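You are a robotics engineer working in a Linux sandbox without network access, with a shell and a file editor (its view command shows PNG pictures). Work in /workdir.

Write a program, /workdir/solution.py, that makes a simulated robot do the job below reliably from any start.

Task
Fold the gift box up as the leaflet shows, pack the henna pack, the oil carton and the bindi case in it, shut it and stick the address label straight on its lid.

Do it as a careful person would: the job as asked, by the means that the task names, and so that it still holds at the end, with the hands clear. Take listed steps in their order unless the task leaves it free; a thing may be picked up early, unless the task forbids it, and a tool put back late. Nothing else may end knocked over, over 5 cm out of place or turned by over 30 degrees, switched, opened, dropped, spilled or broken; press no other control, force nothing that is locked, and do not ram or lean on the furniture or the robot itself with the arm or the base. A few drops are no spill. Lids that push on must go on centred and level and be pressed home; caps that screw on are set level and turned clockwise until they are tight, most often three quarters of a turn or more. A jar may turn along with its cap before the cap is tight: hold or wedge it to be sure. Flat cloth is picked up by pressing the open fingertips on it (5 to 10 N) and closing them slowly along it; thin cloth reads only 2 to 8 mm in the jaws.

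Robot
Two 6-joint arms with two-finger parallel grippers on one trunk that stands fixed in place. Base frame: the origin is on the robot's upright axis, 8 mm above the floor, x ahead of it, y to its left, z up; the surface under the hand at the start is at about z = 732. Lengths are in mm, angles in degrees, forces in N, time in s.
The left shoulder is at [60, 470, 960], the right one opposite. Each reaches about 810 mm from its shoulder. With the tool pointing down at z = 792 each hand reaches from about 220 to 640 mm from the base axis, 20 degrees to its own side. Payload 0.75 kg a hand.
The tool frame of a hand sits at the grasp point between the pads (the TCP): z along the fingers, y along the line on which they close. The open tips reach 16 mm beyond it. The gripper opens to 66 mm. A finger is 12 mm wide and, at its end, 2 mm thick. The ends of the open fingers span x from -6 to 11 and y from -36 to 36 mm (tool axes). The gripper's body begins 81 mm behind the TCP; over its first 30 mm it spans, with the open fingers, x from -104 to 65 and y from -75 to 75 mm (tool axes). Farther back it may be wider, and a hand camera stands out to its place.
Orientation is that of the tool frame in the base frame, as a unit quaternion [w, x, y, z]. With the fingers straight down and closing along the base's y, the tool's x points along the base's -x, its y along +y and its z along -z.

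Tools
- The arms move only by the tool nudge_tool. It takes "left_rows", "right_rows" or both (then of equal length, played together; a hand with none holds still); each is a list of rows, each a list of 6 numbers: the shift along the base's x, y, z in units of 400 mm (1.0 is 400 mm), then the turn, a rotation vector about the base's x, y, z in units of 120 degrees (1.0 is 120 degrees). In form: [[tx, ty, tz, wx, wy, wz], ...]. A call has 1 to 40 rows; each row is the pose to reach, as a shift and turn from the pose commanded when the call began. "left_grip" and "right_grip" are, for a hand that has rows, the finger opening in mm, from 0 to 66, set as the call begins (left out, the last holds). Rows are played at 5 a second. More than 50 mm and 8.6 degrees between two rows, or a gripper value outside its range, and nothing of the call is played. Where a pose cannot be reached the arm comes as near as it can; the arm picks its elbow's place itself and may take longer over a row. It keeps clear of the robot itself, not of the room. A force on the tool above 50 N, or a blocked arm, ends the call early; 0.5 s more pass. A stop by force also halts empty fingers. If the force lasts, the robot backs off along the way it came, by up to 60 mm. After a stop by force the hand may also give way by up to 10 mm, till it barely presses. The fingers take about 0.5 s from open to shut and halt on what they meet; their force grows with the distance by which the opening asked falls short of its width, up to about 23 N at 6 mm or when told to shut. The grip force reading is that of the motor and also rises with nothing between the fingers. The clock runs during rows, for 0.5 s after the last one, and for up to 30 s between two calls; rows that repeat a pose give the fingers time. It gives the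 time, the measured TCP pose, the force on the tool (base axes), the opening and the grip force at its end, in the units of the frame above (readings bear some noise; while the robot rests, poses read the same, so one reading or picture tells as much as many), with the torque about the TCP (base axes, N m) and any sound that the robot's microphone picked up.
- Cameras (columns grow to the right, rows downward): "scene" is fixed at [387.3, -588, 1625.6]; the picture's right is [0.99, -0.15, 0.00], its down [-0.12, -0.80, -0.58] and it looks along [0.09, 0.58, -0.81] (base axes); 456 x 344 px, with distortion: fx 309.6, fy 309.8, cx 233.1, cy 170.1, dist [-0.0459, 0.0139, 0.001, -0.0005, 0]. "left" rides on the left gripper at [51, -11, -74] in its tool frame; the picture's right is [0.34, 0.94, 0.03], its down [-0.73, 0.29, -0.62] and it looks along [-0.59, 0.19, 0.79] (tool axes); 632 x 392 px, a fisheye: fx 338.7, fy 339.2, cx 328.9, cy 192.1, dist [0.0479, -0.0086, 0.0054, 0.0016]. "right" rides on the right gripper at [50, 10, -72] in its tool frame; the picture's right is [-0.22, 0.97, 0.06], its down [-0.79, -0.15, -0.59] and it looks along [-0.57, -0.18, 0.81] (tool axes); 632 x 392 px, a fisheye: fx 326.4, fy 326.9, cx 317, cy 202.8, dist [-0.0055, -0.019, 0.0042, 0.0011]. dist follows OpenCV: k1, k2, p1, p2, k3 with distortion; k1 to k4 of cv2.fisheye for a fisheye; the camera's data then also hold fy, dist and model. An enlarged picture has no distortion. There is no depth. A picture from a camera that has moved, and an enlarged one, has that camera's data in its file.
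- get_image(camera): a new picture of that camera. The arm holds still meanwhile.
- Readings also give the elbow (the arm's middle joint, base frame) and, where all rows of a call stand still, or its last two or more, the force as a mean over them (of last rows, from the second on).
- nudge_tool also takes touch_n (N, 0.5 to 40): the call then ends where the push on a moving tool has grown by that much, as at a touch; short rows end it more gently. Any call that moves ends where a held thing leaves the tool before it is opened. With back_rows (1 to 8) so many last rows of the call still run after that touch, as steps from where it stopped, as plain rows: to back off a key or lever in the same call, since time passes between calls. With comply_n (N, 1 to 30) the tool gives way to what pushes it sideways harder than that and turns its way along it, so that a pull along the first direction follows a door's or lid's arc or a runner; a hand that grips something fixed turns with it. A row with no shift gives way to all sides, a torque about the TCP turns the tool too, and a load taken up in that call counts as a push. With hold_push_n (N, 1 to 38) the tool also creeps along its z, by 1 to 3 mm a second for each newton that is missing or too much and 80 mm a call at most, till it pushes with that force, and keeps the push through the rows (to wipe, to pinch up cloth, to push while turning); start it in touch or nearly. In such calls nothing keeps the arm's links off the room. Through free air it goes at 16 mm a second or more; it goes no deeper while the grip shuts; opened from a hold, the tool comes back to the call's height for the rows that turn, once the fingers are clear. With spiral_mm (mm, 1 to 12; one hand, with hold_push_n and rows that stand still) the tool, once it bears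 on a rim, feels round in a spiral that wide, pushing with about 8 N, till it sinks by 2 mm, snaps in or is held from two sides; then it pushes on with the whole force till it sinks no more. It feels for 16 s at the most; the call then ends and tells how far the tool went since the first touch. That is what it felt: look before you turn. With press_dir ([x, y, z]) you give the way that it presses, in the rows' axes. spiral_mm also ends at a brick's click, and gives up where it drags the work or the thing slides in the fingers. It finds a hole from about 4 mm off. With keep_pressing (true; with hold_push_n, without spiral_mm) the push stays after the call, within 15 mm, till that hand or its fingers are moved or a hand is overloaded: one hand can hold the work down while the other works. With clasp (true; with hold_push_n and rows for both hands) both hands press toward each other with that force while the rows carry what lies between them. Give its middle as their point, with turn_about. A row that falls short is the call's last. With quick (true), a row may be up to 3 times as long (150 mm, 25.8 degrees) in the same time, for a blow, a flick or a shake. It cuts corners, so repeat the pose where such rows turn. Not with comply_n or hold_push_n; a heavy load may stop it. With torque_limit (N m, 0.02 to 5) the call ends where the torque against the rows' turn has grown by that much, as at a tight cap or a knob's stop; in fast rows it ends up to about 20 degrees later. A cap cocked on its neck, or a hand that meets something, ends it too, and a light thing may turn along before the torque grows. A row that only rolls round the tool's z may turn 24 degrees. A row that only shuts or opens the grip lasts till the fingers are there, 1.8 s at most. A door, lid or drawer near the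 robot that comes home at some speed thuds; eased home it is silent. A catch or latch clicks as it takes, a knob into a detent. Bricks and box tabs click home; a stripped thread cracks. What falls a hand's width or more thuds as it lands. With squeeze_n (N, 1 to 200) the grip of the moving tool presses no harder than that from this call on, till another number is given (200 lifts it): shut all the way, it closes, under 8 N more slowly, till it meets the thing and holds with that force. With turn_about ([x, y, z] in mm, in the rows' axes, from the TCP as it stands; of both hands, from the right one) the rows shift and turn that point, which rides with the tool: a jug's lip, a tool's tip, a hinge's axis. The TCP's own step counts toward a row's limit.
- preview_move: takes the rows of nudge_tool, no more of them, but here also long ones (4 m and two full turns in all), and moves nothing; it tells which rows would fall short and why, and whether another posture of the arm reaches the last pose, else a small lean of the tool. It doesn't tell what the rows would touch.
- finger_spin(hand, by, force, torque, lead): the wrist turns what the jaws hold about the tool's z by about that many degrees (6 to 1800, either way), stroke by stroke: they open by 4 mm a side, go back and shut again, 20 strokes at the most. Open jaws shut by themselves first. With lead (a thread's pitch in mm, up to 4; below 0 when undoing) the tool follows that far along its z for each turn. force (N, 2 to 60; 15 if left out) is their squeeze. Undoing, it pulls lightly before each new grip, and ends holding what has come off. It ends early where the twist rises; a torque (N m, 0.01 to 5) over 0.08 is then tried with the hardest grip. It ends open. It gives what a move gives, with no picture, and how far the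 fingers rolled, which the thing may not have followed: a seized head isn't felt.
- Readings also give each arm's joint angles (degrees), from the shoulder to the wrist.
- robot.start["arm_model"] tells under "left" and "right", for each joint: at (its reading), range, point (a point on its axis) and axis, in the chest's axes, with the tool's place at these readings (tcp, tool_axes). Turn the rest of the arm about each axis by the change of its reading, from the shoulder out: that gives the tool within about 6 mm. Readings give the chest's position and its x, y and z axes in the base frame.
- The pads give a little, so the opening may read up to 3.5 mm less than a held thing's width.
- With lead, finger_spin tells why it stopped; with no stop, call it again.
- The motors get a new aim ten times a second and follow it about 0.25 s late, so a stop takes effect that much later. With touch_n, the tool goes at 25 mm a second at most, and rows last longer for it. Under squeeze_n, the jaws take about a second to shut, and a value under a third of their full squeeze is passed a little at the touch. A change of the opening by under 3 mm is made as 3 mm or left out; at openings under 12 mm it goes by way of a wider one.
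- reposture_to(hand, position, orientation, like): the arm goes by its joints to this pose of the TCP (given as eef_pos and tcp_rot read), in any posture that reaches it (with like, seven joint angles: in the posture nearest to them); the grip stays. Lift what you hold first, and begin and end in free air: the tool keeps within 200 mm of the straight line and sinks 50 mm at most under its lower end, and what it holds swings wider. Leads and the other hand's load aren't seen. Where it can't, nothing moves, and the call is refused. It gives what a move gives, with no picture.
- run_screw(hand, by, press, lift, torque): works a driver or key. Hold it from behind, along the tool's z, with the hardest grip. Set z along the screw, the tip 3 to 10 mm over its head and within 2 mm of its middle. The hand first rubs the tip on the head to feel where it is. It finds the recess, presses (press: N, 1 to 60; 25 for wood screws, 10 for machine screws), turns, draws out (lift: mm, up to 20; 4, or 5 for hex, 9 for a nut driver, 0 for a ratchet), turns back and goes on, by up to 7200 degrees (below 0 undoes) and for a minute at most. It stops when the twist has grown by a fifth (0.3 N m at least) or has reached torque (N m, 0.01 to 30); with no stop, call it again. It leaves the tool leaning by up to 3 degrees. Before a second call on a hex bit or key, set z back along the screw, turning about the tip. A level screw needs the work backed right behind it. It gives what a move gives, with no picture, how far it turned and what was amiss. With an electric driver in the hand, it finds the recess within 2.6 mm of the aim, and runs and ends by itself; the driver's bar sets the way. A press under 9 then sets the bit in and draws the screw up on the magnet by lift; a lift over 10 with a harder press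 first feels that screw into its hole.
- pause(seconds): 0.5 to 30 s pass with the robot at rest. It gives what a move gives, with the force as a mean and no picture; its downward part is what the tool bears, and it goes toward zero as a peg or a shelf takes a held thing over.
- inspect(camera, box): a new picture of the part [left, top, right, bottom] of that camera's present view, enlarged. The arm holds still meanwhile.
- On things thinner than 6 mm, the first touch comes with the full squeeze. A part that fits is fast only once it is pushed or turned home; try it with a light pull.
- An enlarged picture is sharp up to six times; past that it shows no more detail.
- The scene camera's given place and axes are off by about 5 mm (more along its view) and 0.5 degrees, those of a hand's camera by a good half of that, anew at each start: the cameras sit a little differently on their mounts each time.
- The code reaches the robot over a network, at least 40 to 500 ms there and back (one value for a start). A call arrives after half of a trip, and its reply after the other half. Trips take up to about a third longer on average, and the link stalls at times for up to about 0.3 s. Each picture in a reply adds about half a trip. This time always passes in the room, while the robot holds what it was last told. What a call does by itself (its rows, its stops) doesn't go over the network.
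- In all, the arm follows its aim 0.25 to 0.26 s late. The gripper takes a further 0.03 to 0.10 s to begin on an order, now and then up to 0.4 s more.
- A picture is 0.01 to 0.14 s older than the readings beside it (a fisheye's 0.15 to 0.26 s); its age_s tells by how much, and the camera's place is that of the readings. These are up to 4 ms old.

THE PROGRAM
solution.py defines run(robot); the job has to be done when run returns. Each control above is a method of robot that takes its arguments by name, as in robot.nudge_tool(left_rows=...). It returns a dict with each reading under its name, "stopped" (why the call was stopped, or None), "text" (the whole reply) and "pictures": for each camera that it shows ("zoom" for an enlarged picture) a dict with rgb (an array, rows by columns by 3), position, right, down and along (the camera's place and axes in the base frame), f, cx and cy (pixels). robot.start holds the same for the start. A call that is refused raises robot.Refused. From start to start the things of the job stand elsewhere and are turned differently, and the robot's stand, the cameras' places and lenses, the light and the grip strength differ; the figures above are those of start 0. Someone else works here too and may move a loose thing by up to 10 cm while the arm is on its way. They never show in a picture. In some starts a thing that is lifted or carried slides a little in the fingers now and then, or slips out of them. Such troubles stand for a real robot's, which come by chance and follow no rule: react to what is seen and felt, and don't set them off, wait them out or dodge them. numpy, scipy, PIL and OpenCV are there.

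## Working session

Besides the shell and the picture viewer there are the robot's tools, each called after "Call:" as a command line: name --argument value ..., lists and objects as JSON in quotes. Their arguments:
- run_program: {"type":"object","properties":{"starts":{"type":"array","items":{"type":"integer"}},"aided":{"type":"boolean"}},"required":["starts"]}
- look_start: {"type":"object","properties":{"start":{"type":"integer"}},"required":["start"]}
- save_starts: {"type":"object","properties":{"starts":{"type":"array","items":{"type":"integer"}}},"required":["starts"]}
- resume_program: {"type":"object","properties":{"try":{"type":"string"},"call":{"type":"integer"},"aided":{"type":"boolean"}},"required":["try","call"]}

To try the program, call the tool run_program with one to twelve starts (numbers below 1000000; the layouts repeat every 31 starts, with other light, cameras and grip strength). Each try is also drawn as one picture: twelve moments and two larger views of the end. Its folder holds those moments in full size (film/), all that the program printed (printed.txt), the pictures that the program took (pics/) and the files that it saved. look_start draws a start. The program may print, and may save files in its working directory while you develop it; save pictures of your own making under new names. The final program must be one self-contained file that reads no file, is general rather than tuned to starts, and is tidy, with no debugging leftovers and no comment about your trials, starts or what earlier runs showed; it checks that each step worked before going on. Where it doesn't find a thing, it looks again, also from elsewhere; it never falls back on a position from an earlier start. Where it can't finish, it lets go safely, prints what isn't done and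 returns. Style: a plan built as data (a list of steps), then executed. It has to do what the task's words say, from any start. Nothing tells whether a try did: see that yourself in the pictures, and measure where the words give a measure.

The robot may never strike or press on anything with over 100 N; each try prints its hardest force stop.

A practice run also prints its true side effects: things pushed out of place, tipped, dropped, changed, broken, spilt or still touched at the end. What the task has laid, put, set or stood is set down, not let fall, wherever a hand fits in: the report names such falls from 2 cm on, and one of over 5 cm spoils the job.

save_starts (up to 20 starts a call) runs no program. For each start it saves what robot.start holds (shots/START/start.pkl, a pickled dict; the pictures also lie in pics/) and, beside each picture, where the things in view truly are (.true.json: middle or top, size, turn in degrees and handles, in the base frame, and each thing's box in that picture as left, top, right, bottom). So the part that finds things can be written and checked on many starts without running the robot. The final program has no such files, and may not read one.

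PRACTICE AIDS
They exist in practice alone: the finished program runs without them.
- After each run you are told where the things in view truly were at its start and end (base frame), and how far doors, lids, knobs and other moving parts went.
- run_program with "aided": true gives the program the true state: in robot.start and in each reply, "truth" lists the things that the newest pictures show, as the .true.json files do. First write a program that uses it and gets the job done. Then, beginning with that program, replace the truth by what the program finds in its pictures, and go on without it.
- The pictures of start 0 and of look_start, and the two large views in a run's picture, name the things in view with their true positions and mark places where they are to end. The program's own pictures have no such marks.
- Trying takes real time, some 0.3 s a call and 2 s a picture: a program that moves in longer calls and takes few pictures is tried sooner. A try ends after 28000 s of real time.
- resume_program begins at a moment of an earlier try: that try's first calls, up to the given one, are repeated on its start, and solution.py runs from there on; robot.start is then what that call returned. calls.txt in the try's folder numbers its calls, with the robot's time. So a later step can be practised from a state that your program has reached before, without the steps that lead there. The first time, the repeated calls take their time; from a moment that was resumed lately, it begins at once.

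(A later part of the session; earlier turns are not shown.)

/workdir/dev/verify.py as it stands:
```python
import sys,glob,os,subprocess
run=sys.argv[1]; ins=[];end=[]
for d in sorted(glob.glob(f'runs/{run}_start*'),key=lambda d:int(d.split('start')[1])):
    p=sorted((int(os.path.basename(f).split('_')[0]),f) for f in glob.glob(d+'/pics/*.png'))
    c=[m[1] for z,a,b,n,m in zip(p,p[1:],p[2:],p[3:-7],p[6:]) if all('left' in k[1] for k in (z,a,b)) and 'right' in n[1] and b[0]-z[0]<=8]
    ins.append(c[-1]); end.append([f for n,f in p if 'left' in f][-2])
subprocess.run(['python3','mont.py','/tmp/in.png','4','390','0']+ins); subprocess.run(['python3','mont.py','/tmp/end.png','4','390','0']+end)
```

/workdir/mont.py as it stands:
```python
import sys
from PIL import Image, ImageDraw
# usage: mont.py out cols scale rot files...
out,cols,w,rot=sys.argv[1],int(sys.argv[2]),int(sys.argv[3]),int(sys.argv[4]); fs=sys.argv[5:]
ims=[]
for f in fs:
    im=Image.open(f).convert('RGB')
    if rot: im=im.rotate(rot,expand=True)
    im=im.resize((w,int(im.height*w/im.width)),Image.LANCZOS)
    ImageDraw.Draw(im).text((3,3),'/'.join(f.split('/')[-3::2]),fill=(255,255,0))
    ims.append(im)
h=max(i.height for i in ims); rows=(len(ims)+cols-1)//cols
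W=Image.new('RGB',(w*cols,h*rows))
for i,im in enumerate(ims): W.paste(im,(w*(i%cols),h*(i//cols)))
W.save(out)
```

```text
truly, at the start (base frame, mm): gift box middle [376.0, -114.0, 750.0], turned -100.0 degrees; henna pack middle [558.0, 292.0, 764.0], turned 127.0 degrees; gift box inside top [379.0, -115.0, 751.0], turned -100.0 degrees; oil carton middle [492.0, 243.0, 767.0], turned -151.0 degrees; bindi case middle [403.0, 224.0, 763.0], turned -34.0 degrees; address label middle [387.0, -433.0, 823.0], turned -126.0 degrees; gift box front wall middle [299.0, -100.0, 750.0], turned to 0.0 degrees (shut 90.0, open 0.0); gift box right front ear middle [281.0, -206.0, 750.0], turned to -0.0 degrees (shut 90.0, open 0.0); gift box right outer wall middle [355.0, -227.0, 750.0], turned to -0.0 degrees (shut 90.0, open 0.0); gift box left inner wall middle [406.0, 57.0, 750.0], turned to -0.0 degrees (shut 90.0, open 0.0); gift box right wall top middle [350.0, -257.0, 750.0], turned to -0.0 degrees (shut 90.0, open 0.0); gift box back wall middle [452.0, -128.0, 750.0], turned to -0.0 degrees (shut 90.0, open 0.0); gift box left wall top middle [401.0, 28.0, 750.0], turned to -0.0 degrees (shut 90.0, open 0.0); gift box left front ear middle [319.0, 5.0, 750.0], turned to -0.0 degrees (shut 90.0, open 0.0); gift box right back ear middle [432.0, -233.0, 750.0], turned to 0.0 degrees (shut 90.0, open 0.0); gift box left outer wall middle [396.0, -1.0, 750.0], turned to -0.0 degrees (shut 90.0, open 0.0)
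truly, at the end (base frame, mm): address label middle [385.0, 2.0, 802.0], turned -93.0 degrees; label feeder middle [423.0, -458.0, 786.0], turned -126.0 degrees; gift board middle [479.0, 243.0, 752.0], turned -60.0 degrees; gift box left wall top middle [389.0, 87.0, 803.0], turned to 87.3 degrees (shut 90.0, open 0.0); gift box right wall top middle [382.0, -84.0, 803.0], turned to 89.4 degrees (shut 90.0, open 0.0); gift box left outer wall middle [390.0, 90.0, 776.0], turned to 89.5 degrees (shut 90.0, open 0.0); gift box right outer wall middle [382.0, -87.0, 776.0], turned to 89.5 degrees (shut 90.0, open 0.0); gift box left inner wall middle [389.0, 83.0, 777.0], turned to 91.9 degrees (shut 90.0, open 0.0); gift box right inner wall middle [382.0, -80.0, 777.0], turned to 89.9 degrees (shut 90.0, open 0.0); gift box right lid wing middle [383.0, -76.0, 781.0], turned to 88.8 degrees (shut 90.0, open 0.0); gift box lid middle [386.0, 2.0, 800.0], turned to 91.5 degrees (shut 90.0, open 0.0); gift box front wall middle [334.0, 4.0, 776.0], turned to 89.3 degrees (shut 90.0, open 0.0); gift box tuck flap middle [337.0, 4.0, 775.0], turned to 88.0 degrees (shut 90.0, open 0.0)
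truly, parts that move: gift box front wall turns from 90 (shut) to 0 (open) degrees: 0 at the start, 0 to 136 on the way, 89.3 at the end; gift box right front ear turns from 90 (shut) to 0 (open) degrees: -0 at the start, -3 to 155.3 on the way, 89.4 at the end; gift box right outer wall turns from 90 (shut) to 0 (open) degrees: -0 at the start, -0 to 91.3 on the way, 89.5 at the end; gift box left inner wall turns from 90 (shut) to 0 (open) degrees: -0 at the start, -0 to 110.5 on the way, 91.9 at the end; gift box right wall top turns from 90 (shut) to 0 (open) degrees: -0 at the start, -0.3 to 98.1 on the way, 89.4 at the end; gift box back wall turns from 90 (shut) to 0 (open) degrees: -0 at the start, -0 to 112.2 on the way, 91.2 at the end; gift box left wall top turns from 90 (shut) to 0 (open) degrees: -0 at the start, -0.5 to 98.5 on the way, 87.3 at the end; gift box left front ear turns from 90 (shut) to 0 (open) degrees: -0 at the start, -3 to 161.4 on the way, 89.4 at the end
The box is folded, packed, shut and labelled.

start 107: the program ran to its end; ended at 1508 s after 652 calls; force stops 0; side effects: none; picture: runs/115_start107/film.png
truly, at the start (base frame, mm): gift box middle [341.0, -29.0, 750.0], turned -71.0 degrees; henna pack middle [282.0, 467.0, 766.0], turned 71.0 degrees; gift box inside top [345.0, -28.0, 752.0], turned -71.0 degrees; oil carton middle [354.0, 431.0, 768.0], turned -33.0 degrees; bindi case middle [417.0, 366.0, 764.0], turned -45.0 degrees; address label middle [436.0, -293.0, 824.0], turned -54.0 degrees; gift box back wall middle [415.0, -4.0, 750.0], turned to -0.0 degrees (shut 90.0, open 0.0); gift box front wall middle [267.0, -54.0, 750.0], turned to 0.0 degrees (shut 90.0, open 0.0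); gift box left outer wall middle [304.0, 80.0, 750.0], turned to -0.0 degrees (shut 90.0, open 0.0); gift box left back ear middle [379.0, 97.0, 750.0], turned to 0.0 degrees (shut 90.0, open 0.0); gift box right outer wall middle [378.0, -138.0, 750.0], turned to -0.0 degrees (shut 90.0, open 0.0); gift box right back ear middle [448.0, -106.0, 750.0], turned to 0.0 degrees (shut 90.0, open 0.0); gift box left front ear middle [234.0, 48.0, 750.0], turned to -0.0 degrees (shut 90.0, open 0.0); gift box left wall top middle [294.0, 108.0, 750.0], turned to -0.0 degrees (shut 90.0, open 0.0); gift box lid middle [487.0, 21.0, 750.0], turned to -0.0 degrees (shut 90.0, open 0.0); gift box right front ear middle [303.0, -155.0, 750.0], turned to -0.0 degrees (shut 90.0, open 0.0)
truly, at the end (base frame, mm): address label middle [413.0, 47.0, 803.0], turned -88.0 degrees; gift board middle [358.0, 420.0, 753.0], turned 58.0 degrees; label feeder middle [472.0, -267.0, 786.0], turned -54.0 degrees; gift box left wall top middle [409.0, 131.0, 804.0], turned to 87.7 degrees (shut 90.0, open 0.0); gift box left outer wall middle [409.0, 135.0, 777.0], turned to 89.5 degrees (shut 90.0, open 0.0); gift box left inner wall middle [409.0, 128.0, 778.0], turned to 91.5 degrees (shut 90.0, open 0.0); gift box left lid wing middle [410.0, 124.0, 782.0], turned to 88.8 degrees (shut 90.0, open 0.0); gift box lid middle [412.0, 46.0, 801.0], turned to 91.5 degrees (shut 90.0, open 0.0); gift box right wall top middle [415.0, -39.0, 803.0], turned to 94.8 degrees (shut 90.0, open 0.0); gift box front wall middle [360.0, 45.0, 777.0], turned to 89.3 degrees (shut 90.0, open 0.0); gift box tuck flap middle [363.0, 45.0, 776.0], turned to 88.0 degrees (shut 90.0, open 0.0); gift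 box right outer wall middle [415.0, -42.0, 777.0], turned to 89.5 degrees (shut 90.0, open 0.0); gift box right inner wall middle [415.0, -35.0, 777.0], turned to 84.4 degrees (shut 90.0, open 0.0); gift box right lid wing middle [415.0, -31.0, 782.0], turned to 88.8 degrees (shut 90.0, open 0.0); gift box back wall middle [463.0, 48.0, 777.0], turned to 91.2 degrees (shut 90.0, open 0.0)
truly, parts that move: gift box back wall turns from 90 (shut) to 0 (open) degrees: -0 at the start, -0 to 108.3 on the way, 91.2 at the end; gift box front wall turns from 90 (shut) to 0 (open) degrees: 0 at the start, 0 to 136 on the way, 89.3 at the end; gift box left outer wall turns from 90 (shut) to 0 (open) degrees: -0 at the start, -0.1 to 90.6 on the way, 89.5 at the end; gift box left back ear turns from 90 (shut) to 0 (open) degrees: 0 at the start, -1 to 155.3 on the way, 89.4 at the end; gift box right outer wall turns from 90 (shut) to 0 (open) degrees: -0 at the start, -0.1 to 91.7 on the way, 89.5 at the end; gift box right back ear turns from 90 (shut) to 0 (open) degrees: 0 at the start, -4.9 to 149.6 on the way, 89.4 at the end; gift box left front ear turns from 90 (shut) to 0 (open) degrees: -0 at the start, -3 to 156.1 on the way, 89.4 at the end; gift box left wall top turns from 90 (shut) to 0 (open) degrees: -0 at the start, -0.1 to 99.3 on the way, 87.7 at the end
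The box is folded, packed, shut and labelled.

start 109: the program ran to its end; ended at 1596 s after 680 calls; force stops 0; side effects: none; picture: runs/115_start109/film.png
truly, at the start (base frame, mm): gift box middle [318.0, -61.0, 746.0], turned -90.0 degrees; henna pack middle [462.0, 167.0, 761.0], turned 98.0 degrees; gift box inside top [322.0, -61.0, 747.0], turned -90.0 degrees; oil carton middle [521.0, 161.0, 763.0], turned 115.0 degrees; bindi case middle [604.0, 165.0, 761.0], turned 171.0 degrees; address label middle [292.0, -421.0, 819.0], turned -110.0 degrees; gift box right back ear middle [395.0, -168.0, 746.0], turned to 0.0 degrees (shut 90.0, open 0.0); gift box right outer wall middle [318.0, -176.0, 746.0], turned to -0.0 degrees (shut 90.0, open 0.0); gift box right wall top middle [318.0, -206.0, 746.0], turned to -0.0 degrees (shut 90.0, open 0.0); gift box left inner wall middle [318.0, 113.0, 746.0], turned to -0.0 degrees (shut 90.0, open 0.0); gift box right inner wall middle [318.0, -235.0, 746.0], turned to -0.0 degrees (shut 90.0, open 0.0); gift box right lid wing middle [474.0, -157.0, 746.0], turned to 0.0 degrees (shut 90.0, open 0.0); gift box left wall top middle [318.0, 84.0, 746.0], turned to -0.0 degrees (shut 90.0, open 0.0); gift box back wall middle [396.0, -61.0, 746.0], turned to -0.0 degrees (shut 90.0, open 0.0); gift box left back ear middle [395.0, 46.0, 746.0], turned to 0.0 degrees (shut 90.0, open 0.0); gift box left outer wall middle [318.0, 54.0, 746.0], turned to -0.0 degrees (shut 90.0, open 0.0)
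truly, at the end (base frame, mm): gift box inside top [375.0, -24.0, 747.0], turned -101.0 degrees; address label middle [370.0, -24.0, 799.0], turned -101.0 degrees; label feeder middle [333.0, -436.0, 782.0], turned -110.0 degrees; gift box right wall top middle [355.0, -107.0, 799.0], turned to 86.4 degrees (shut 90.0, open 0.0); gift box right outer wall middle [354.0, -110.0, 772.0], turned to 89.5 degrees (shut 90.0, open 0.0); gift box right inner wall middle [355.0, -103.0, 773.0], turned to 92.8 degrees (shut 90.0, open 0.0); gift box right lid wing middle [357.0, -99.0, 777.0], turned to 88.8 degrees (shut 90.0, open 0.0); gift box left wall top middle [387.0, 61.0, 799.0], turned to 80.7 degrees (shut 90.0, open 0.0); gift box left outer wall middle [387.0, 64.0, 772.0], turned to 89.5 degrees (shut 90.0, open 0.0); gift box left inner wall middle [386.0, 57.0, 774.0], turned to 98.4 degrees (shut 90.0, open 0.0); gift board middle [533.0, 146.0, 748.0], turned 84.0 degrees; gift box lid middle [371.0, -23.0, 796.0], turned to 91.5 degrees (shut 90.0, open 0.0); gift box back wall middle [421.0, -33.0, 772.0], turned to 91.2 degrees (shut 90.0, open 0.0); gift box tuck flap middle [323.0, -14.0, 771.0], turned to 88.0 degrees (shut 90.0, open 0.0); gift box front wall middle [320.0, -13.0, 772.0], turned to 89.3 degrees (shut 90.0, open 0.0)
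truly, parts that move: gift box right back ear turns from 90 (shut) to 0 (open) degrees: 0 at the start, -1 to 150.2 on the way, 89.4 at the end; gift box right outer wall turns from 90 (shut) to 0 (open) degrees: -0 at the start, -1.9 to 92 on the way, 89.5 at the end; gift box right wall top turns from 90 (shut) to 0 (open) degrees: -0 at the start, -0.1 to 94 on the way, 86.4 at the end; gift box left inner wall turns from 90 (shut) to 0 (open) degrees: -0 at the start, -0 to 108.7 on the way, 98.4 at the end; gift box right inner wall turns from 90 (shut) to 0 (open) degrees: -0 at the start, -0.1 to 110.2 on the way, 92.8 at the end; gift box right lid wing turns from 90 (shut) to 0 (open) degrees: 0 at the start, -0.6 to 148 on the way, 88.8 at the end; gift box left wall top turns from 90 (shut) to 0 (open) degrees: -0 at the start, -0.5 to 98.8 on the way, 80.7 at the end; gift box back wall turns from 90 (shut) to 0 (open) degrees: -0 at the start, -0 to 110.1 on the way, 91.2 at the end
The box is folded, packed, shut and labelled.

start 110: the program ran to its end; ended at 1565 s after 678 calls; force stops 0; side effects: none; picture: runs/115_start110/film.png
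truly, at the start (base frame, mm): gift box middle [400.0, 96.0, 744.0], turned -63.0 degrees; henna pack middle [365.0, 411.0, 760.0], turned -60.0 degrees; gift box inside top [404.0, 98.0, 746.0], turned -63.0 degrees; oil carton middle [421.0, 443.0, 763.0], turned 103.0 degrees; bindi case middle [473.0, 464.0, 759.0], turned -41.0 degrees; address label middle [522.0, -246.0, 818.0], turned -62.0 degrees; gift box front wall middle [331.0, 61.0, 744.0], turned to 0.0 degrees (shut 90.0, open 0.0); gift box right front ear middle [381.0, -34.0, 744.0], turned to -0.0 degrees (shut 90.0, open 0.0); gift box left front ear middle [283.0, 156.0, 744.0], turned to -0.0 degrees (shut 90.0, open 0.0); gift board middle [420.0, 438.0, 747.0], turned 115.0 degrees; gift box right outer wall middle [453.0, -6.0, 744.0], turned to -0.0 degrees (shut 90.0, open 0.0); gift box left outer wall middle [347.0, 198.0, 744.0], turned to -0.0 degrees (shut 90.0, open 0.0); gift box right wall top middle [466.0, -33.0, 744.0], turned to -0.0 degrees (shut 90.0, open 0.0); gift box right inner wall middle [480.0, -58.0, 744.0], turned to -0.0 degrees (shut 90.0, open 0.0); gift box left wall top middle [334.0, 225.0, 744.0], turned to -0.0 degrees (shut 90.0, open 0.0); gift box back wall middle [470.0, 132.0, 744.0], turned to -0.0 degrees (shut 90.0, open 0.0)
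truly, at the end (base frame, mm): address label middle [386.0, -2.0, 797.0], turned -91.0 degrees; gift board middle [420.0, 438.0, 747.0], turned 115.0 degrees; gift box left wall top middle [386.0, 83.0, 797.0], turned to 94.8 degrees (shut 90.0, open 0.0); label feeder middle [561.0, -226.0, 780.0], turned -62.0 degrees; gift box right wall top middle [384.0, -88.0, 797.0], turned to 94.8 degrees (shut 90.0, open 0.0); gift box left outer wall middle [386.0, 86.0, 771.0], turned to 89.5 degrees (shut 90.0, open 0.0); gift box right outer wall middle [384.0, -91.0, 771.0], turned to 89.5 degrees (shut 90.0, open 0.0); gift box left inner wall middle [386.0, 79.0, 771.0], turned to 84.4 degrees (shut 90.0, open 0.0); gift box left lid wing middle [387.0, 75.0, 776.0], turned to 88.8 degrees (shut 90.0, open 0.0); gift box right inner wall middle [384.0, -84.0, 771.0], turned to 84.4 degrees (shut 90.0, open 0.0); gift box lid middle [386.0, -2.0, 795.0], turned to 91.5 degrees (shut 90.0, open 0.0)
truly, parts that move: gift box front wall turns from 90 (shut) to 0 (open) degrees: 0 at the start, 0 to 136.9 on the way, 89.3 at the end; gift box right front ear turns from 90 (shut) to 0 (open) degrees: -0 at the start, -4.8 to 162.7 on the way, 89.4 at the end; gift box left front ear turns from 90 (shut) to 0 (open) degrees: -0 at the start, -4.8 to 159.4 on the way, 89.4 at the end; gift box right outer wall turns from 90 (shut) to 0 (open) degrees: -0 at the start, -0 to 92.5 on the way, 89.5 at the end; gift box left outer wall turns from 90 (shut) to 0 (open) degrees: -0 at the start, -0 to 90.5 on the way, 89.5 at the end; gift box right wall top turns from 90 (shut) to 0 (open) degrees: -0 at the start, -0.5 to 98.2 on the way, 94.8 at the end; gift box right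 inner wall turns from 90 (shut) to 0 (open) degrees: -0 at the start, -0 to 110.9 on the way, 84.4 at the end; gift box left wall top turns from 90 (shut) to 0 (open) degrees: -0 at the start, -0 to 98.7 on the way, 94.8 at the end
The box is folded, packed, shut and labelled.

start 111: the program ran to its end; ended at 1568 s after 721 calls; force stops 0; side effects: none; picture: runs/115_start111/film.png
truly, at the start (base frame, mm): gift box middle [299.0, 14.0, 740.0], turned -89.0 degrees; henna pack middle [297.0, 433.0, 755.0], turned 36.0 degrees; gift box inside top [303.0, 14.0, 742.0], turned -89.0 degrees; oil carton middle [356.0, 362.0, 758.0], turned 63.0 degrees; bindi case middle [405.0, 316.0, 754.0], turned 154.0 degrees; address label middle [413.0, -299.0, 814.0], turned -68.0 degrees; gift board middle [345.0, 367.0, 743.0], turned 42.0 degrees; gift box front wall middle [221.0, 14.0, 740.0], turned to 0.0 degrees (shut 90.0, open 0.0); gift box back wall middle [377.0, 15.0, 740.0], turned to -0.0 degrees (shut 90.0, open 0.0); gift box right outer wall middle [300.0, -101.0, 740.0], turned to -0.0 degrees (shut 90.0, open 0.0); gift box right front ear middle [223.0, -94.0, 740.0], turned to -0.0 degrees (shut 90.0, open 0.0); gift box left outer wall middle [297.0, 129.0, 740.0], turned to -0.0 degrees (shut 90.0, open 0.0); gift box right back ear middle [376.0, -92.0, 740.0], turned to 0.0 degrees (shut 90.0, open 0.0); gift box right wall top middle [300.0, -131.0, 740.0], turned to -0.0 degrees (shut 90.0, open 0.0); gift box left front ear middle [221.0, 121.0, 740.0], turned to -0.0 degrees (shut 90.0, open 0.0); gift box left back ear middle [374.0, 122.0, 740.0], turned to 0.0 degrees (shut 90.0, open 0.0)
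truly, at the end (base frame, mm): address label middle [379.0, -2.0, 793.0], turned -89.0 degrees; gift board middle [345.0, 367.0, 743.0], turned 42.0 degrees; label feeder middle [455.0, -283.0, 776.0], turned -69.0 degrees; gift box right wall top middle [380.0, -85.0, 794.0], turned to 86.0 degrees (shut 90.0, open 0.0); gift box left wall top middle [376.0, 86.0, 793.0], turned to 94.9 degrees (shut 90.0, open 0.0); gift box right outer wall middle [380.0, -88.0, 767.0], turned to 89.5 degrees (shut 90.0, open 0.0); gift box right inner wall middle [380.0, -81.0, 768.0], turned to 93.2 degrees (shut 90.0, open 0.0); gift box left outer wall middle [376.0, 89.0, 767.0], turned to 89.5 degrees (shut 90.0, open 0.0); gift box left inner wall middle [376.0, 82.0, 767.0], turned to 84.3 degrees (shut 90.0, open 0.0); gift box left lid wing middle [377.0, 78.0, 772.0], turned to 88.8 degrees (shut 90.0, open 0.0); gift box lid middle [378.0, 0.0, 791.0], turned to 91.5 degrees (shut 90.0, open 0.0)
truly, parts that move: gift box front wall turns from 90 (shut) to 0 (open) degrees: 0 at the start, 0 to 137.5 on the way, 89.3 at the end; gift box back wall turns from 90 (shut) to 0 (open) degrees: -0 at the start, -0 to 110.5 on the way, 91.2 at the end; gift box right outer wall turns from 90 (shut) to 0 (open) degrees: -0 at the start, -0.3 to 91.7 on the way, 89.5 at the end; gift box right front ear turns from 90 (shut) to 0 (open) degrees: -0 at the start, -6 to 158.6 on the way, 89.4 at the end; gift box left outer wall turns from 90 (shut) to 0 (open) degrees: -0 at the start, -0 to 90.5 on the way, 89.5 at the end; gift box right back ear turns from 90 (shut) to 0 (open) degrees: 0 at the start, -5.8 to 150.8 on the way, 89.4 at the end; gift box right wall top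 turns from 90 (shut) to 0 (open) degrees: -0 at the start, -0.5 to 98.3 on the way, 86 at the end; gift box left front ear turns from 90 (shut) to 0 (open) degrees: -0 at the start, -6 to 154.4 on the way, 89.4 at the end
The box is folded, packed, shut and labelled.

start 112: the program ran to its end; ended at 1434 s after 674 calls; force stops 0; side effects: none; picture: runs/115_start112/film.png
truly, at the start (base frame, mm): gift box middle [324.0, -14.0, 744.0], turned -90.0 degrees; henna pack middle [424.0, 311.0, 759.0], turned -28.0 degrees; gift box inside top [328.0, -14.0, 746.0], turned -90.0 degrees; oil carton middle [490.0, 350.0, 761.0], turned 65.0 degrees; bindi case middle [550.0, 411.0, 758.0], turned -161.0 degrees; address label middle [443.0, -379.0, 818.0], turned -67.0 degrees; gift board middle [500.0, 348.0, 747.0], turned 128.0 degrees; gift box front wall middle [246.0, -14.0, 744.0], turned to 0.0 degrees (shut 90.0, open 0.0); gift box right front ear middle [248.0, -122.0, 744.0], turned to -0.0 degrees (shut 90.0, open 0.0); gift box right outer wall middle [325.0, -129.0, 744.0], turned to -0.0 degrees (shut 90.0, open 0.0); gift box right wall top middle [325.0, -159.0, 744.0], turned to -0.0 degrees (shut 90.0, open 0.0); gift box back wall middle [402.0, -13.0, 744.0], turned to -0.0 degrees (shut 90.0, open 0.0); gift box right inner wall middle [325.0, -188.0, 744.0], turned to 0.0 degrees (shut 90.0, open 0.0); gift box right back ear middle [402.0, -120.0, 744.0], turned to 0.0 degrees (shut 90.0, open 0.0); gift box left inner wall middle [323.0, 160.0, 744.0], turned to -0.0 degrees (shut 90.0, open 0.0); gift box left front ear middle [247.0, 93.0, 744.0], turned to -0.0 degrees (shut 90.0, open 0.0)
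truly, at the end (base frame, mm): address label middle [380.0, 1.0, 797.0], turned -92.0 degrees; label feeder middle [484.0, -362.0, 780.0], turned -67.0 degrees; gift board middle [500.0, 348.0, 747.0], turned 128.0 degrees; gift box left wall top middle [382.0, 84.0, 798.0], turned to 87.8 degrees (shut 90.0, open 0.0); gift box right wall top middle [376.0, -86.0, 797.0], turned to 90.8 degrees (shut 90.0, open 0.0); gift box left outer wall middle [382.0, 88.0, 771.0], turned to 89.5 degrees (shut 90.0, open 0.0); gift box right outer wall middle [376.0, -89.0, 771.0], turned to 89.5 degrees (shut 90.0, open 0.0); gift box left inner wall middle [382.0, 81.0, 772.0], turned to 91.4 degrees (shut 90.0, open 0.0); gift box right inner wall middle [376.0, -82.0, 772.0], turned to 88.4 degrees (shut 90.0, open 0.0); gift box right lid wing middle [377.0, -78.0, 776.0], turned to 88.8 degrees (shut 90.0, open 0.0); gift box lid middle [380.0, -1.0, 795.0], turned to 91.5 degrees (shut 90.0, open 0.0)
truly, parts that move: gift box front wall turns from 90 (shut) to 0 (open) degrees: 0 at the start, 0 to 136.4 on the way, 89.3 at the end; gift box right front ear turns from 90 (shut) to 0 (open) degrees: -0 at the start, -3.7 to 158.3 on the way, 89.4 at the end; gift box right outer wall turns from 90 (shut) to 0 (open) degrees: -0 at the start, -0 to 91.2 on the way, 89.5 at the end; gift box right wall top turns from 90 (shut) to 0 (open) degrees: -0 at the start, -0 to 98.2 on the way, 90.8 at the end; gift box back wall turns from 90 (shut) to 0 (open) degrees: -0 at the start, -0 to 108.7 on the way, 91.2 at the end; gift box right inner wall turns from 90 (shut) to 0 (open) degrees: 0 at the start, 0 to 113.4 on the way, 88.4 at the end; gift box right back ear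 turns from 90 (shut) to 0 (open) degrees: 0 at the start, -1 to 151.9 on the way, 89.4 at the end; gift box left inner wall turns from 90 (shut) to 0 (open) degrees: -0 at the start, -0 to 110.8 on the way, 91.4 at the end
The box is folded, packed, shut and labelled.
```

```bash
cd /workdir; python3 dev/verify.py 115
```

```text
(no output)
```

View /tmp/in.png

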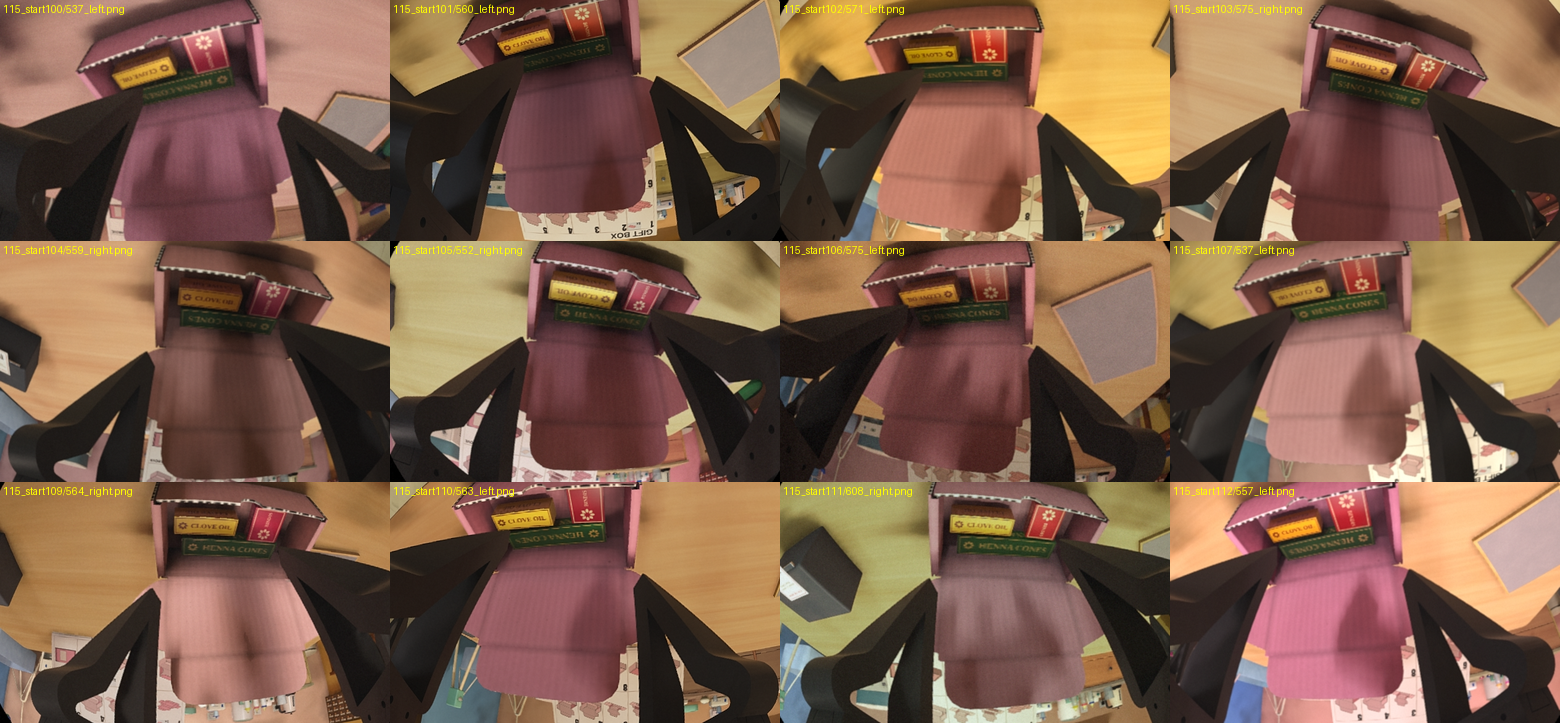

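View /tmp/end.png

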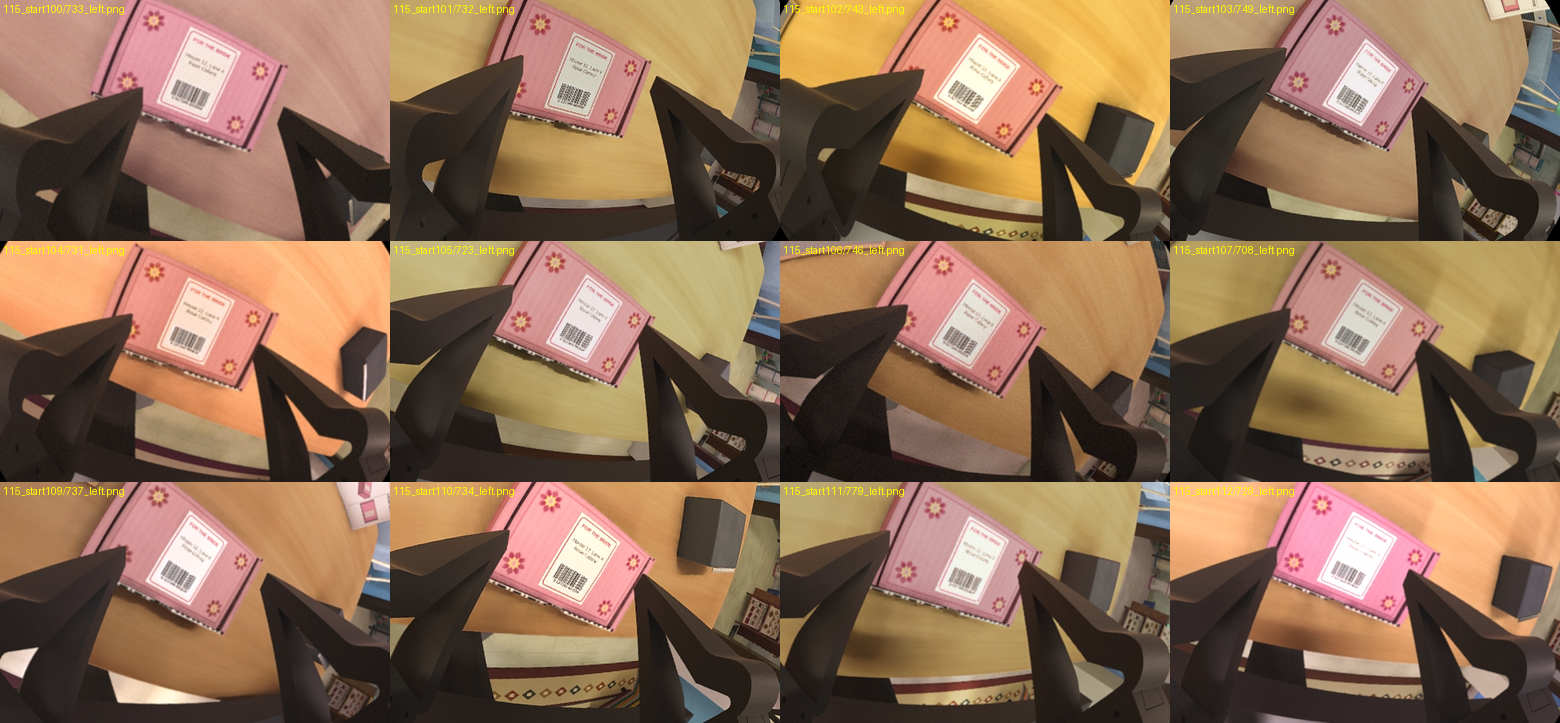

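Call:
run_program --starts '[113,114,117,120,139,124,125,126,127,128,129,130]'

```text
start 113: the program ran to its end; ended at 1428 s after 677 calls; force stops 0; side effects: none; picture: runs/116_start113/film.png
truly, at the start (base frame, mm): gift box middle [283.0, -69.0, 744.0], turned -95.0 degrees; henna pack middle [511.0, 348.0, 759.0], turned -165.0 degrees; gift box inside top [287.0, -70.0, 745.0], turned -95.0 degrees; oil carton middle [526.0, 270.0, 761.0], turned -113.0 degrees; bindi case middle [558.0, 212.0, 759.0], turned 26.0 degrees; address label middle [262.0, -412.0, 817.0], turned -79.0 degrees; gift box back wall middle [361.0, -76.0, 744.0], turned to -0.0 degrees (shut 90.0, open 0.0); gift box lid middle [437.0, -83.0, 744.0], turned to -0.0 degrees (shut 90.0, open 0.0); gift box right back ear middle [349.0, -183.0, 744.0], turned to 0.0 degrees (shut 90.0, open 0.0); gift box right outer wall middle [273.0, -184.0, 744.0], turned to -0.0 degrees (shut 90.0, open 0.0); gift box left back ear middle [369.0, 30.0, 744.0], turned to 0.0 degrees (shut 90.0, open 0.0); gift box right lid wing middle [429.0, -179.0, 744.0], turned to 0.0 degrees (shut 90.0, open 0.0); gift box left inner wall middle [299.0, 104.0, 744.0], turned to -0.0 degrees (shut 90.0, open 0.0); gift box front wall middle [205.0, -62.0, 744.0], turned to 0.0 degrees (shut 90.0, open 0.0); gift box left outer wall middle [293.0, 45.0, 744.0], turned to -0.0 degrees (shut 90.0, open 0.0); gift box left lid wing middle [446.0, 12.0, 744.0], turned to 0.0 degrees (shut 90.0, open 0.0)
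truly, at the end (base frame, mm): gift box middle [381.0, 1.0, 744.0], turned -92.0 degrees; address label middle [384.0, 4.0, 796.0], turned -93.0 degrees; label feeder middle [305.0, -404.0, 780.0], turned -79.0 degrees; gift board middle [533.0, 270.0, 746.0], turned 6.0 degrees; gift box left wall top middle [384.0, 86.0, 797.0], turned to 90.5 degrees (shut 90.0, open 0.0); gift box right wall top middle [378.0, -85.0, 796.0], turned to 94.5 degrees (shut 90.0, open 0.0); gift box left outer wall middle [384.0, 89.0, 770.0], turned to 89.5 degrees (shut 90.0, open 0.0); gift box right outer wall middle [378.0, -88.0, 770.0], turned to 89.5 degrees (shut 90.0, open 0.0); gift box right front ear middle [349.0, -84.0, 769.0], turned to 89.4 degrees (shut 90.0, open 0.0); gift box left inner wall middle [384.0, 82.0, 771.0], turned to 88.7 degrees (shut 90.0, open 0.0); gift box right inner wall middle [379.0, -81.0, 770.0], turned to 84.7 degrees (shut 90.0, open 0.0); gift box right lid wing middle [379.0, -77.0, 775.0], turned to 89.0 degrees (shut 90.0, open 0.0); gift box lid middle [382.0, 1.0, 794.0], turned to 91.5 degrees (shut 90.0, open 0.0)
truly, parts that move: gift box back wall turns from 90 (shut) to 0 (open) degrees: -0 at the start, -0 to 109.8 on the way, 91.2 at the end; gift box lid turns from 90 (shut) to 0 (open) degrees: -0 at the start, -4.3 to 91.5 on the way, 91.5 at the end; gift box right back ear turns from 90 (shut) to 0 (open) degrees: 0 at the start, -1 to 155.7 on the way, 89.4 at the end; gift box right outer wall turns from 90 (shut) to 0 (open) degrees: -0 at the start, -0.3 to 91.1 on the way, 89.5 at the end; gift box left back ear turns from 90 (shut) to 0 (open) degrees: 0 at the start, -6.2 to 151.1 on the way, 89.4 at the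 end; gift box right lid wing turns from 90 (shut) to 0 (open) degrees: 0 at the start, -1.4 to 150.5 on the way, 89 at the end; gift box left inner wall turns from 90 (shut) to 0 (open) degrees: -0 at the start, -0 to 111.7 on the way, 88.7 at the end; gift box front wall turns from 90 (shut) to 0 (open) degrees: 0 at the start, 0 to 136.9 on the way, 89.3 at the end
The box is folded, packed, shut and labelled.

start 114: the program ran to its end; ended at 1498 s after 708 calls; force stops 0; side effects: none; picture: runs/116_start114/film.png
truly, at the start (base frame, mm): gift box middle [277.0, -88.0, 736.0], turned -84.0 degrees; henna pack middle [551.0, 151.0, 751.0], turned -156.0 degrees; gift box inside top [281.0, -88.0, 737.0], turned -84.0 degrees; oil carton middle [528.0, 231.0, 754.0], turned 140.0 degrees; bindi case middle [493.0, 317.0, 751.0], turned 6.0 degrees; address label middle [264.0, -469.0, 810.0], turned -81.0 degrees; gift box back wall middle [355.0, -80.0, 736.0], turned to -0.0 degrees (shut 90.0, open 0.0); gift box right back ear middle [366.0, -186.0, 736.0], turned to 0.0 degrees (shut 90.0, open 0.0); gift box right outer wall middle [290.0, -203.0, 736.0], turned to -0.0 degrees (shut 90.0, open 0.0); gift box right wall top middle [294.0, -232.0, 736.0], turned to -0.0 degrees (shut 90.0, open 0.0); gift box lid middle [431.0, -71.0, 736.0], turned to -0.0 degrees (shut 90.0, open 0.0); gift box right lid wing middle [442.0, -166.0, 736.0], turned to 0.0 degrees (shut 90.0, open 0.0); gift box right inner wall middle [297.0, -261.0, 736.0], turned to -0.0 degrees (shut 90.0, open 0.0); gift box front wall middle [200.0, -97.0, 736.0], turned to 0.0 degrees (shut 90.0, open 0.0); gift box right front ear middle [213.0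, -203.0, 736.0], turned to -0.0 degrees (shut 90.0, open 0.0); gift box left inner wall middle [258.0, 85.0, 736.0], turned to -0.0 degrees (shut 90.0, open 0.0)
truly, at the end (base frame, mm): address label middle [386.0, 3.0, 788.0], turned -92.0 degrees; label feeder middle [335.0, -459.0, 772.0], turned -72.0 degrees; gift box right wall top middle [383.0, -84.0, 789.0], turned to 94.5 degrees (shut 90.0, open 0.0); gift board middle [524.0, 221.0, 739.0], turned -164.0 degrees; gift box left wall top middle [387.0, 86.0, 789.0], turned to 86.3 degrees (shut 90.0, open 0.0); gift box right outer wall middle [383.0, -88.0, 763.0], turned to 89.5 degrees (shut 90.0, open 0.0); gift box left outer wall middle [387.0, 89.0, 763.0], turned to 89.5 degrees (shut 90.0, open 0.0); gift box right inner wall middle [383.0, -81.0, 763.0], turned to 84.7 degrees (shut 90.0, open 0.0); gift box right lid wing middle [384.0, -77.0, 767.0], turned to 88.8 degrees (shut 90.0, open 0.0); gift box left inner wall middle [387.0, 82.0, 764.0], turned to 93.0 degrees (shut 90.0, open 0.0); gift box lid middle [385.0, 1.0, 787.0], turned to 91.5 degrees (shut 90.0, open 0.0)
truly, parts that move: gift box back wall turns from 90 (shut) to 0 (open) degrees: -0 at the start, -0 to 110.8 on the way, 91.2 at the end; gift box right back ear turns from 90 (shut) to 0 (open) degrees: 0 at the start, -1 to 154 on the way, 89.4 at the end; gift box right outer wall turns from 90 (shut) to 0 (open) degrees: -0 at the start, -0 to 91.7 on the way, 89.5 at the end; gift box right wall top turns from 90 (shut) to 0 (open) degrees: -0 at the start, -0 to 97.8 on the way, 94.5 at the end; gift box lid turns from 90 (shut) to 0 (open) degrees: -0 at the start, -3.2 to 91.5 on the way, 91.5 at the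 end; gift box right lid wing turns from 90 (shut) to 0 (open) degrees: 0 at the start, -1.2 to 147.9 on the way, 88.8 at the end; gift box right inner wall turns from 90 (shut) to 0 (open) degrees: -0 at the start, -0.1 to 111.6 on the way, 84.7 at the end; gift box front wall turns from 90 (shut) to 0 (open) degrees: 0 at the start, 0 to 136 on the way, 89.3 at the end
The box is folded, packed, shut and labelled.

start 117: the program ran to its end; ended at 1528 s after 710 calls; force stops 0; side effects: none; picture: runs/116_start117/film.png
truly, at the start (base frame, mm): gift box middle [281.0, 26.0, 737.0], turned -84.0 degrees; henna pack middle [400.0, 220.0, 753.0], turned -1.0 degrees; gift box inside top [285.0, 26.0, 739.0], turned -84.0 degrees; oil carton middle [406.0, 306.0, 755.0], turned -24.0 degrees; bindi case middle [411.0, 381.0, 752.0], turned -44.0 degrees; address label middle [242.0, -374.0, 811.0], turned -79.0 degrees; gift box right back ear middle [367.0, -73.0, 737.0], turned to 0.0 degrees (shut 90.0, open 0.0); gift box right outer wall middle [292.0, -88.0, 737.0], turned to -0.0 degrees (shut 90.0, open 0.0); gift box right wall top middle [295.0, -118.0, 737.0], turned to -0.0 degrees (shut 90.0, open 0.0); gift box back wall middle [359.0, 34.0, 737.0], turned to -0.0 degrees (shut 90.0, open 0.0); gift box right lid wing middle [444.0, -55.0, 737.0], turned to 0.0 degrees (shut 90.0, open 0.0); gift box right inner wall middle [298.0, -147.0, 737.0], turned to -0.0 degrees (shut 90.0, open 0.0); gift box lid middle [434.0, 41.0, 737.0], turned to -0.0 degrees (shut 90.0, open 0.0); gift box right front ear middle [215.0, -88.0, 737.0], turned to -0.0 degrees (shut 90.0, open 0.0); gift box left inner wall middle [264.0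, 199.0, 737.0], turned to -0.0 degrees (shut 90.0, open 0.0); gift board middle [404.0, 321.0, 740.0], turned -175.0 degrees
truly, at the end (base frame, mm): gift box inside top [388.0, 6.0, 739.0], turned -92.0 degrees; address label middle [384.0, 5.0, 790.0], turned -93.0 degrees; label feeder middle [320.0, -353.0, 773.0], turned -68.0 degrees; gift board middle [443.0, 332.0, 740.0], turned -160.0 degrees; gift box left wall top middle [387.0, 92.0, 790.0], turned to 94.8 degrees (shut 90.0, open 0.0); gift box right wall top middle [380.0, -79.0, 791.0], turned to 90.5 degrees (shut 90.0, open 0.0); gift box left outer wall middle [387.0, 95.0, 764.0], turned to 89.5 degrees (shut 90.0, open 0.0); gift box left lid wing middle [388.0, 84.0, 769.0], turned to 88.8 degrees (shut 90.0, open 0.0); gift box left inner wall middle [387.0, 88.0, 764.0], turned to 84.4 degrees (shut 90.0, open 0.0); gift box right outer wall middle [380.0, -82.0, 764.0], turned to 89.5 degrees (shut 90.0, open 0.0); gift box right inner wall middle [380.0, -75.0, 765.0], turned to 88.7 degrees (shut 90.0, open 0.0); gift box right lid wing middle [381.0, -71.0, 769.0], turned to 88.8 degrees (shut 90.0, open 0.0); gift box lid middle [384.0, 7.0, 788.0], turned to 91.5 degrees (shut 90.0, open 0.0)
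truly, parts that move: gift box right back ear turns from 90 (shut) to 0 (open) degrees: 0 at the start, -1.1 to 156.4 on the way, 89.4 at the end; gift box right outer wall turns from 90 (shut) to 0 (open) degrees: -0 at the start, -0.1 to 91.4 on the way, 89.5 at the end; gift box right wall top turns from 90 (shut) to 0 (open) degrees: -0 at the start, -0.2 to 95 on the way, 90.5 at the end; gift box back wall turns from 90 (shut) to 0 (open) degrees: -0 at the start, -0 to 109 on the way, 91.2 at the end; gift box right lid wing turns from 90 (shut) to 0 (open) degrees: 0 at the start, -1.3 to 146.4 on the way, 88.8 at the end; gift box right inner wall turns from 90 (shut) to 0 (open) degrees: -0 at the start, -0.1 to 113.8 on the way, 88.7 at the end; gift box lid turns from 90 (shut) to 0 (open) degrees: -0 at the start, -3.6 to 91.5 on the way, 91.5 at the end; gift box right front ear turns from 90 (shut) to 0 (open) degrees: -0 at the start, -6.4 to 154.8 on the way, 89.4 at the end
The box is folded, packed, shut and labelled.

start 120: the program ran to its end; ended at 1500 s after 700 calls; force stops 0; side effects: none; picture: runs/116_start120/film.png
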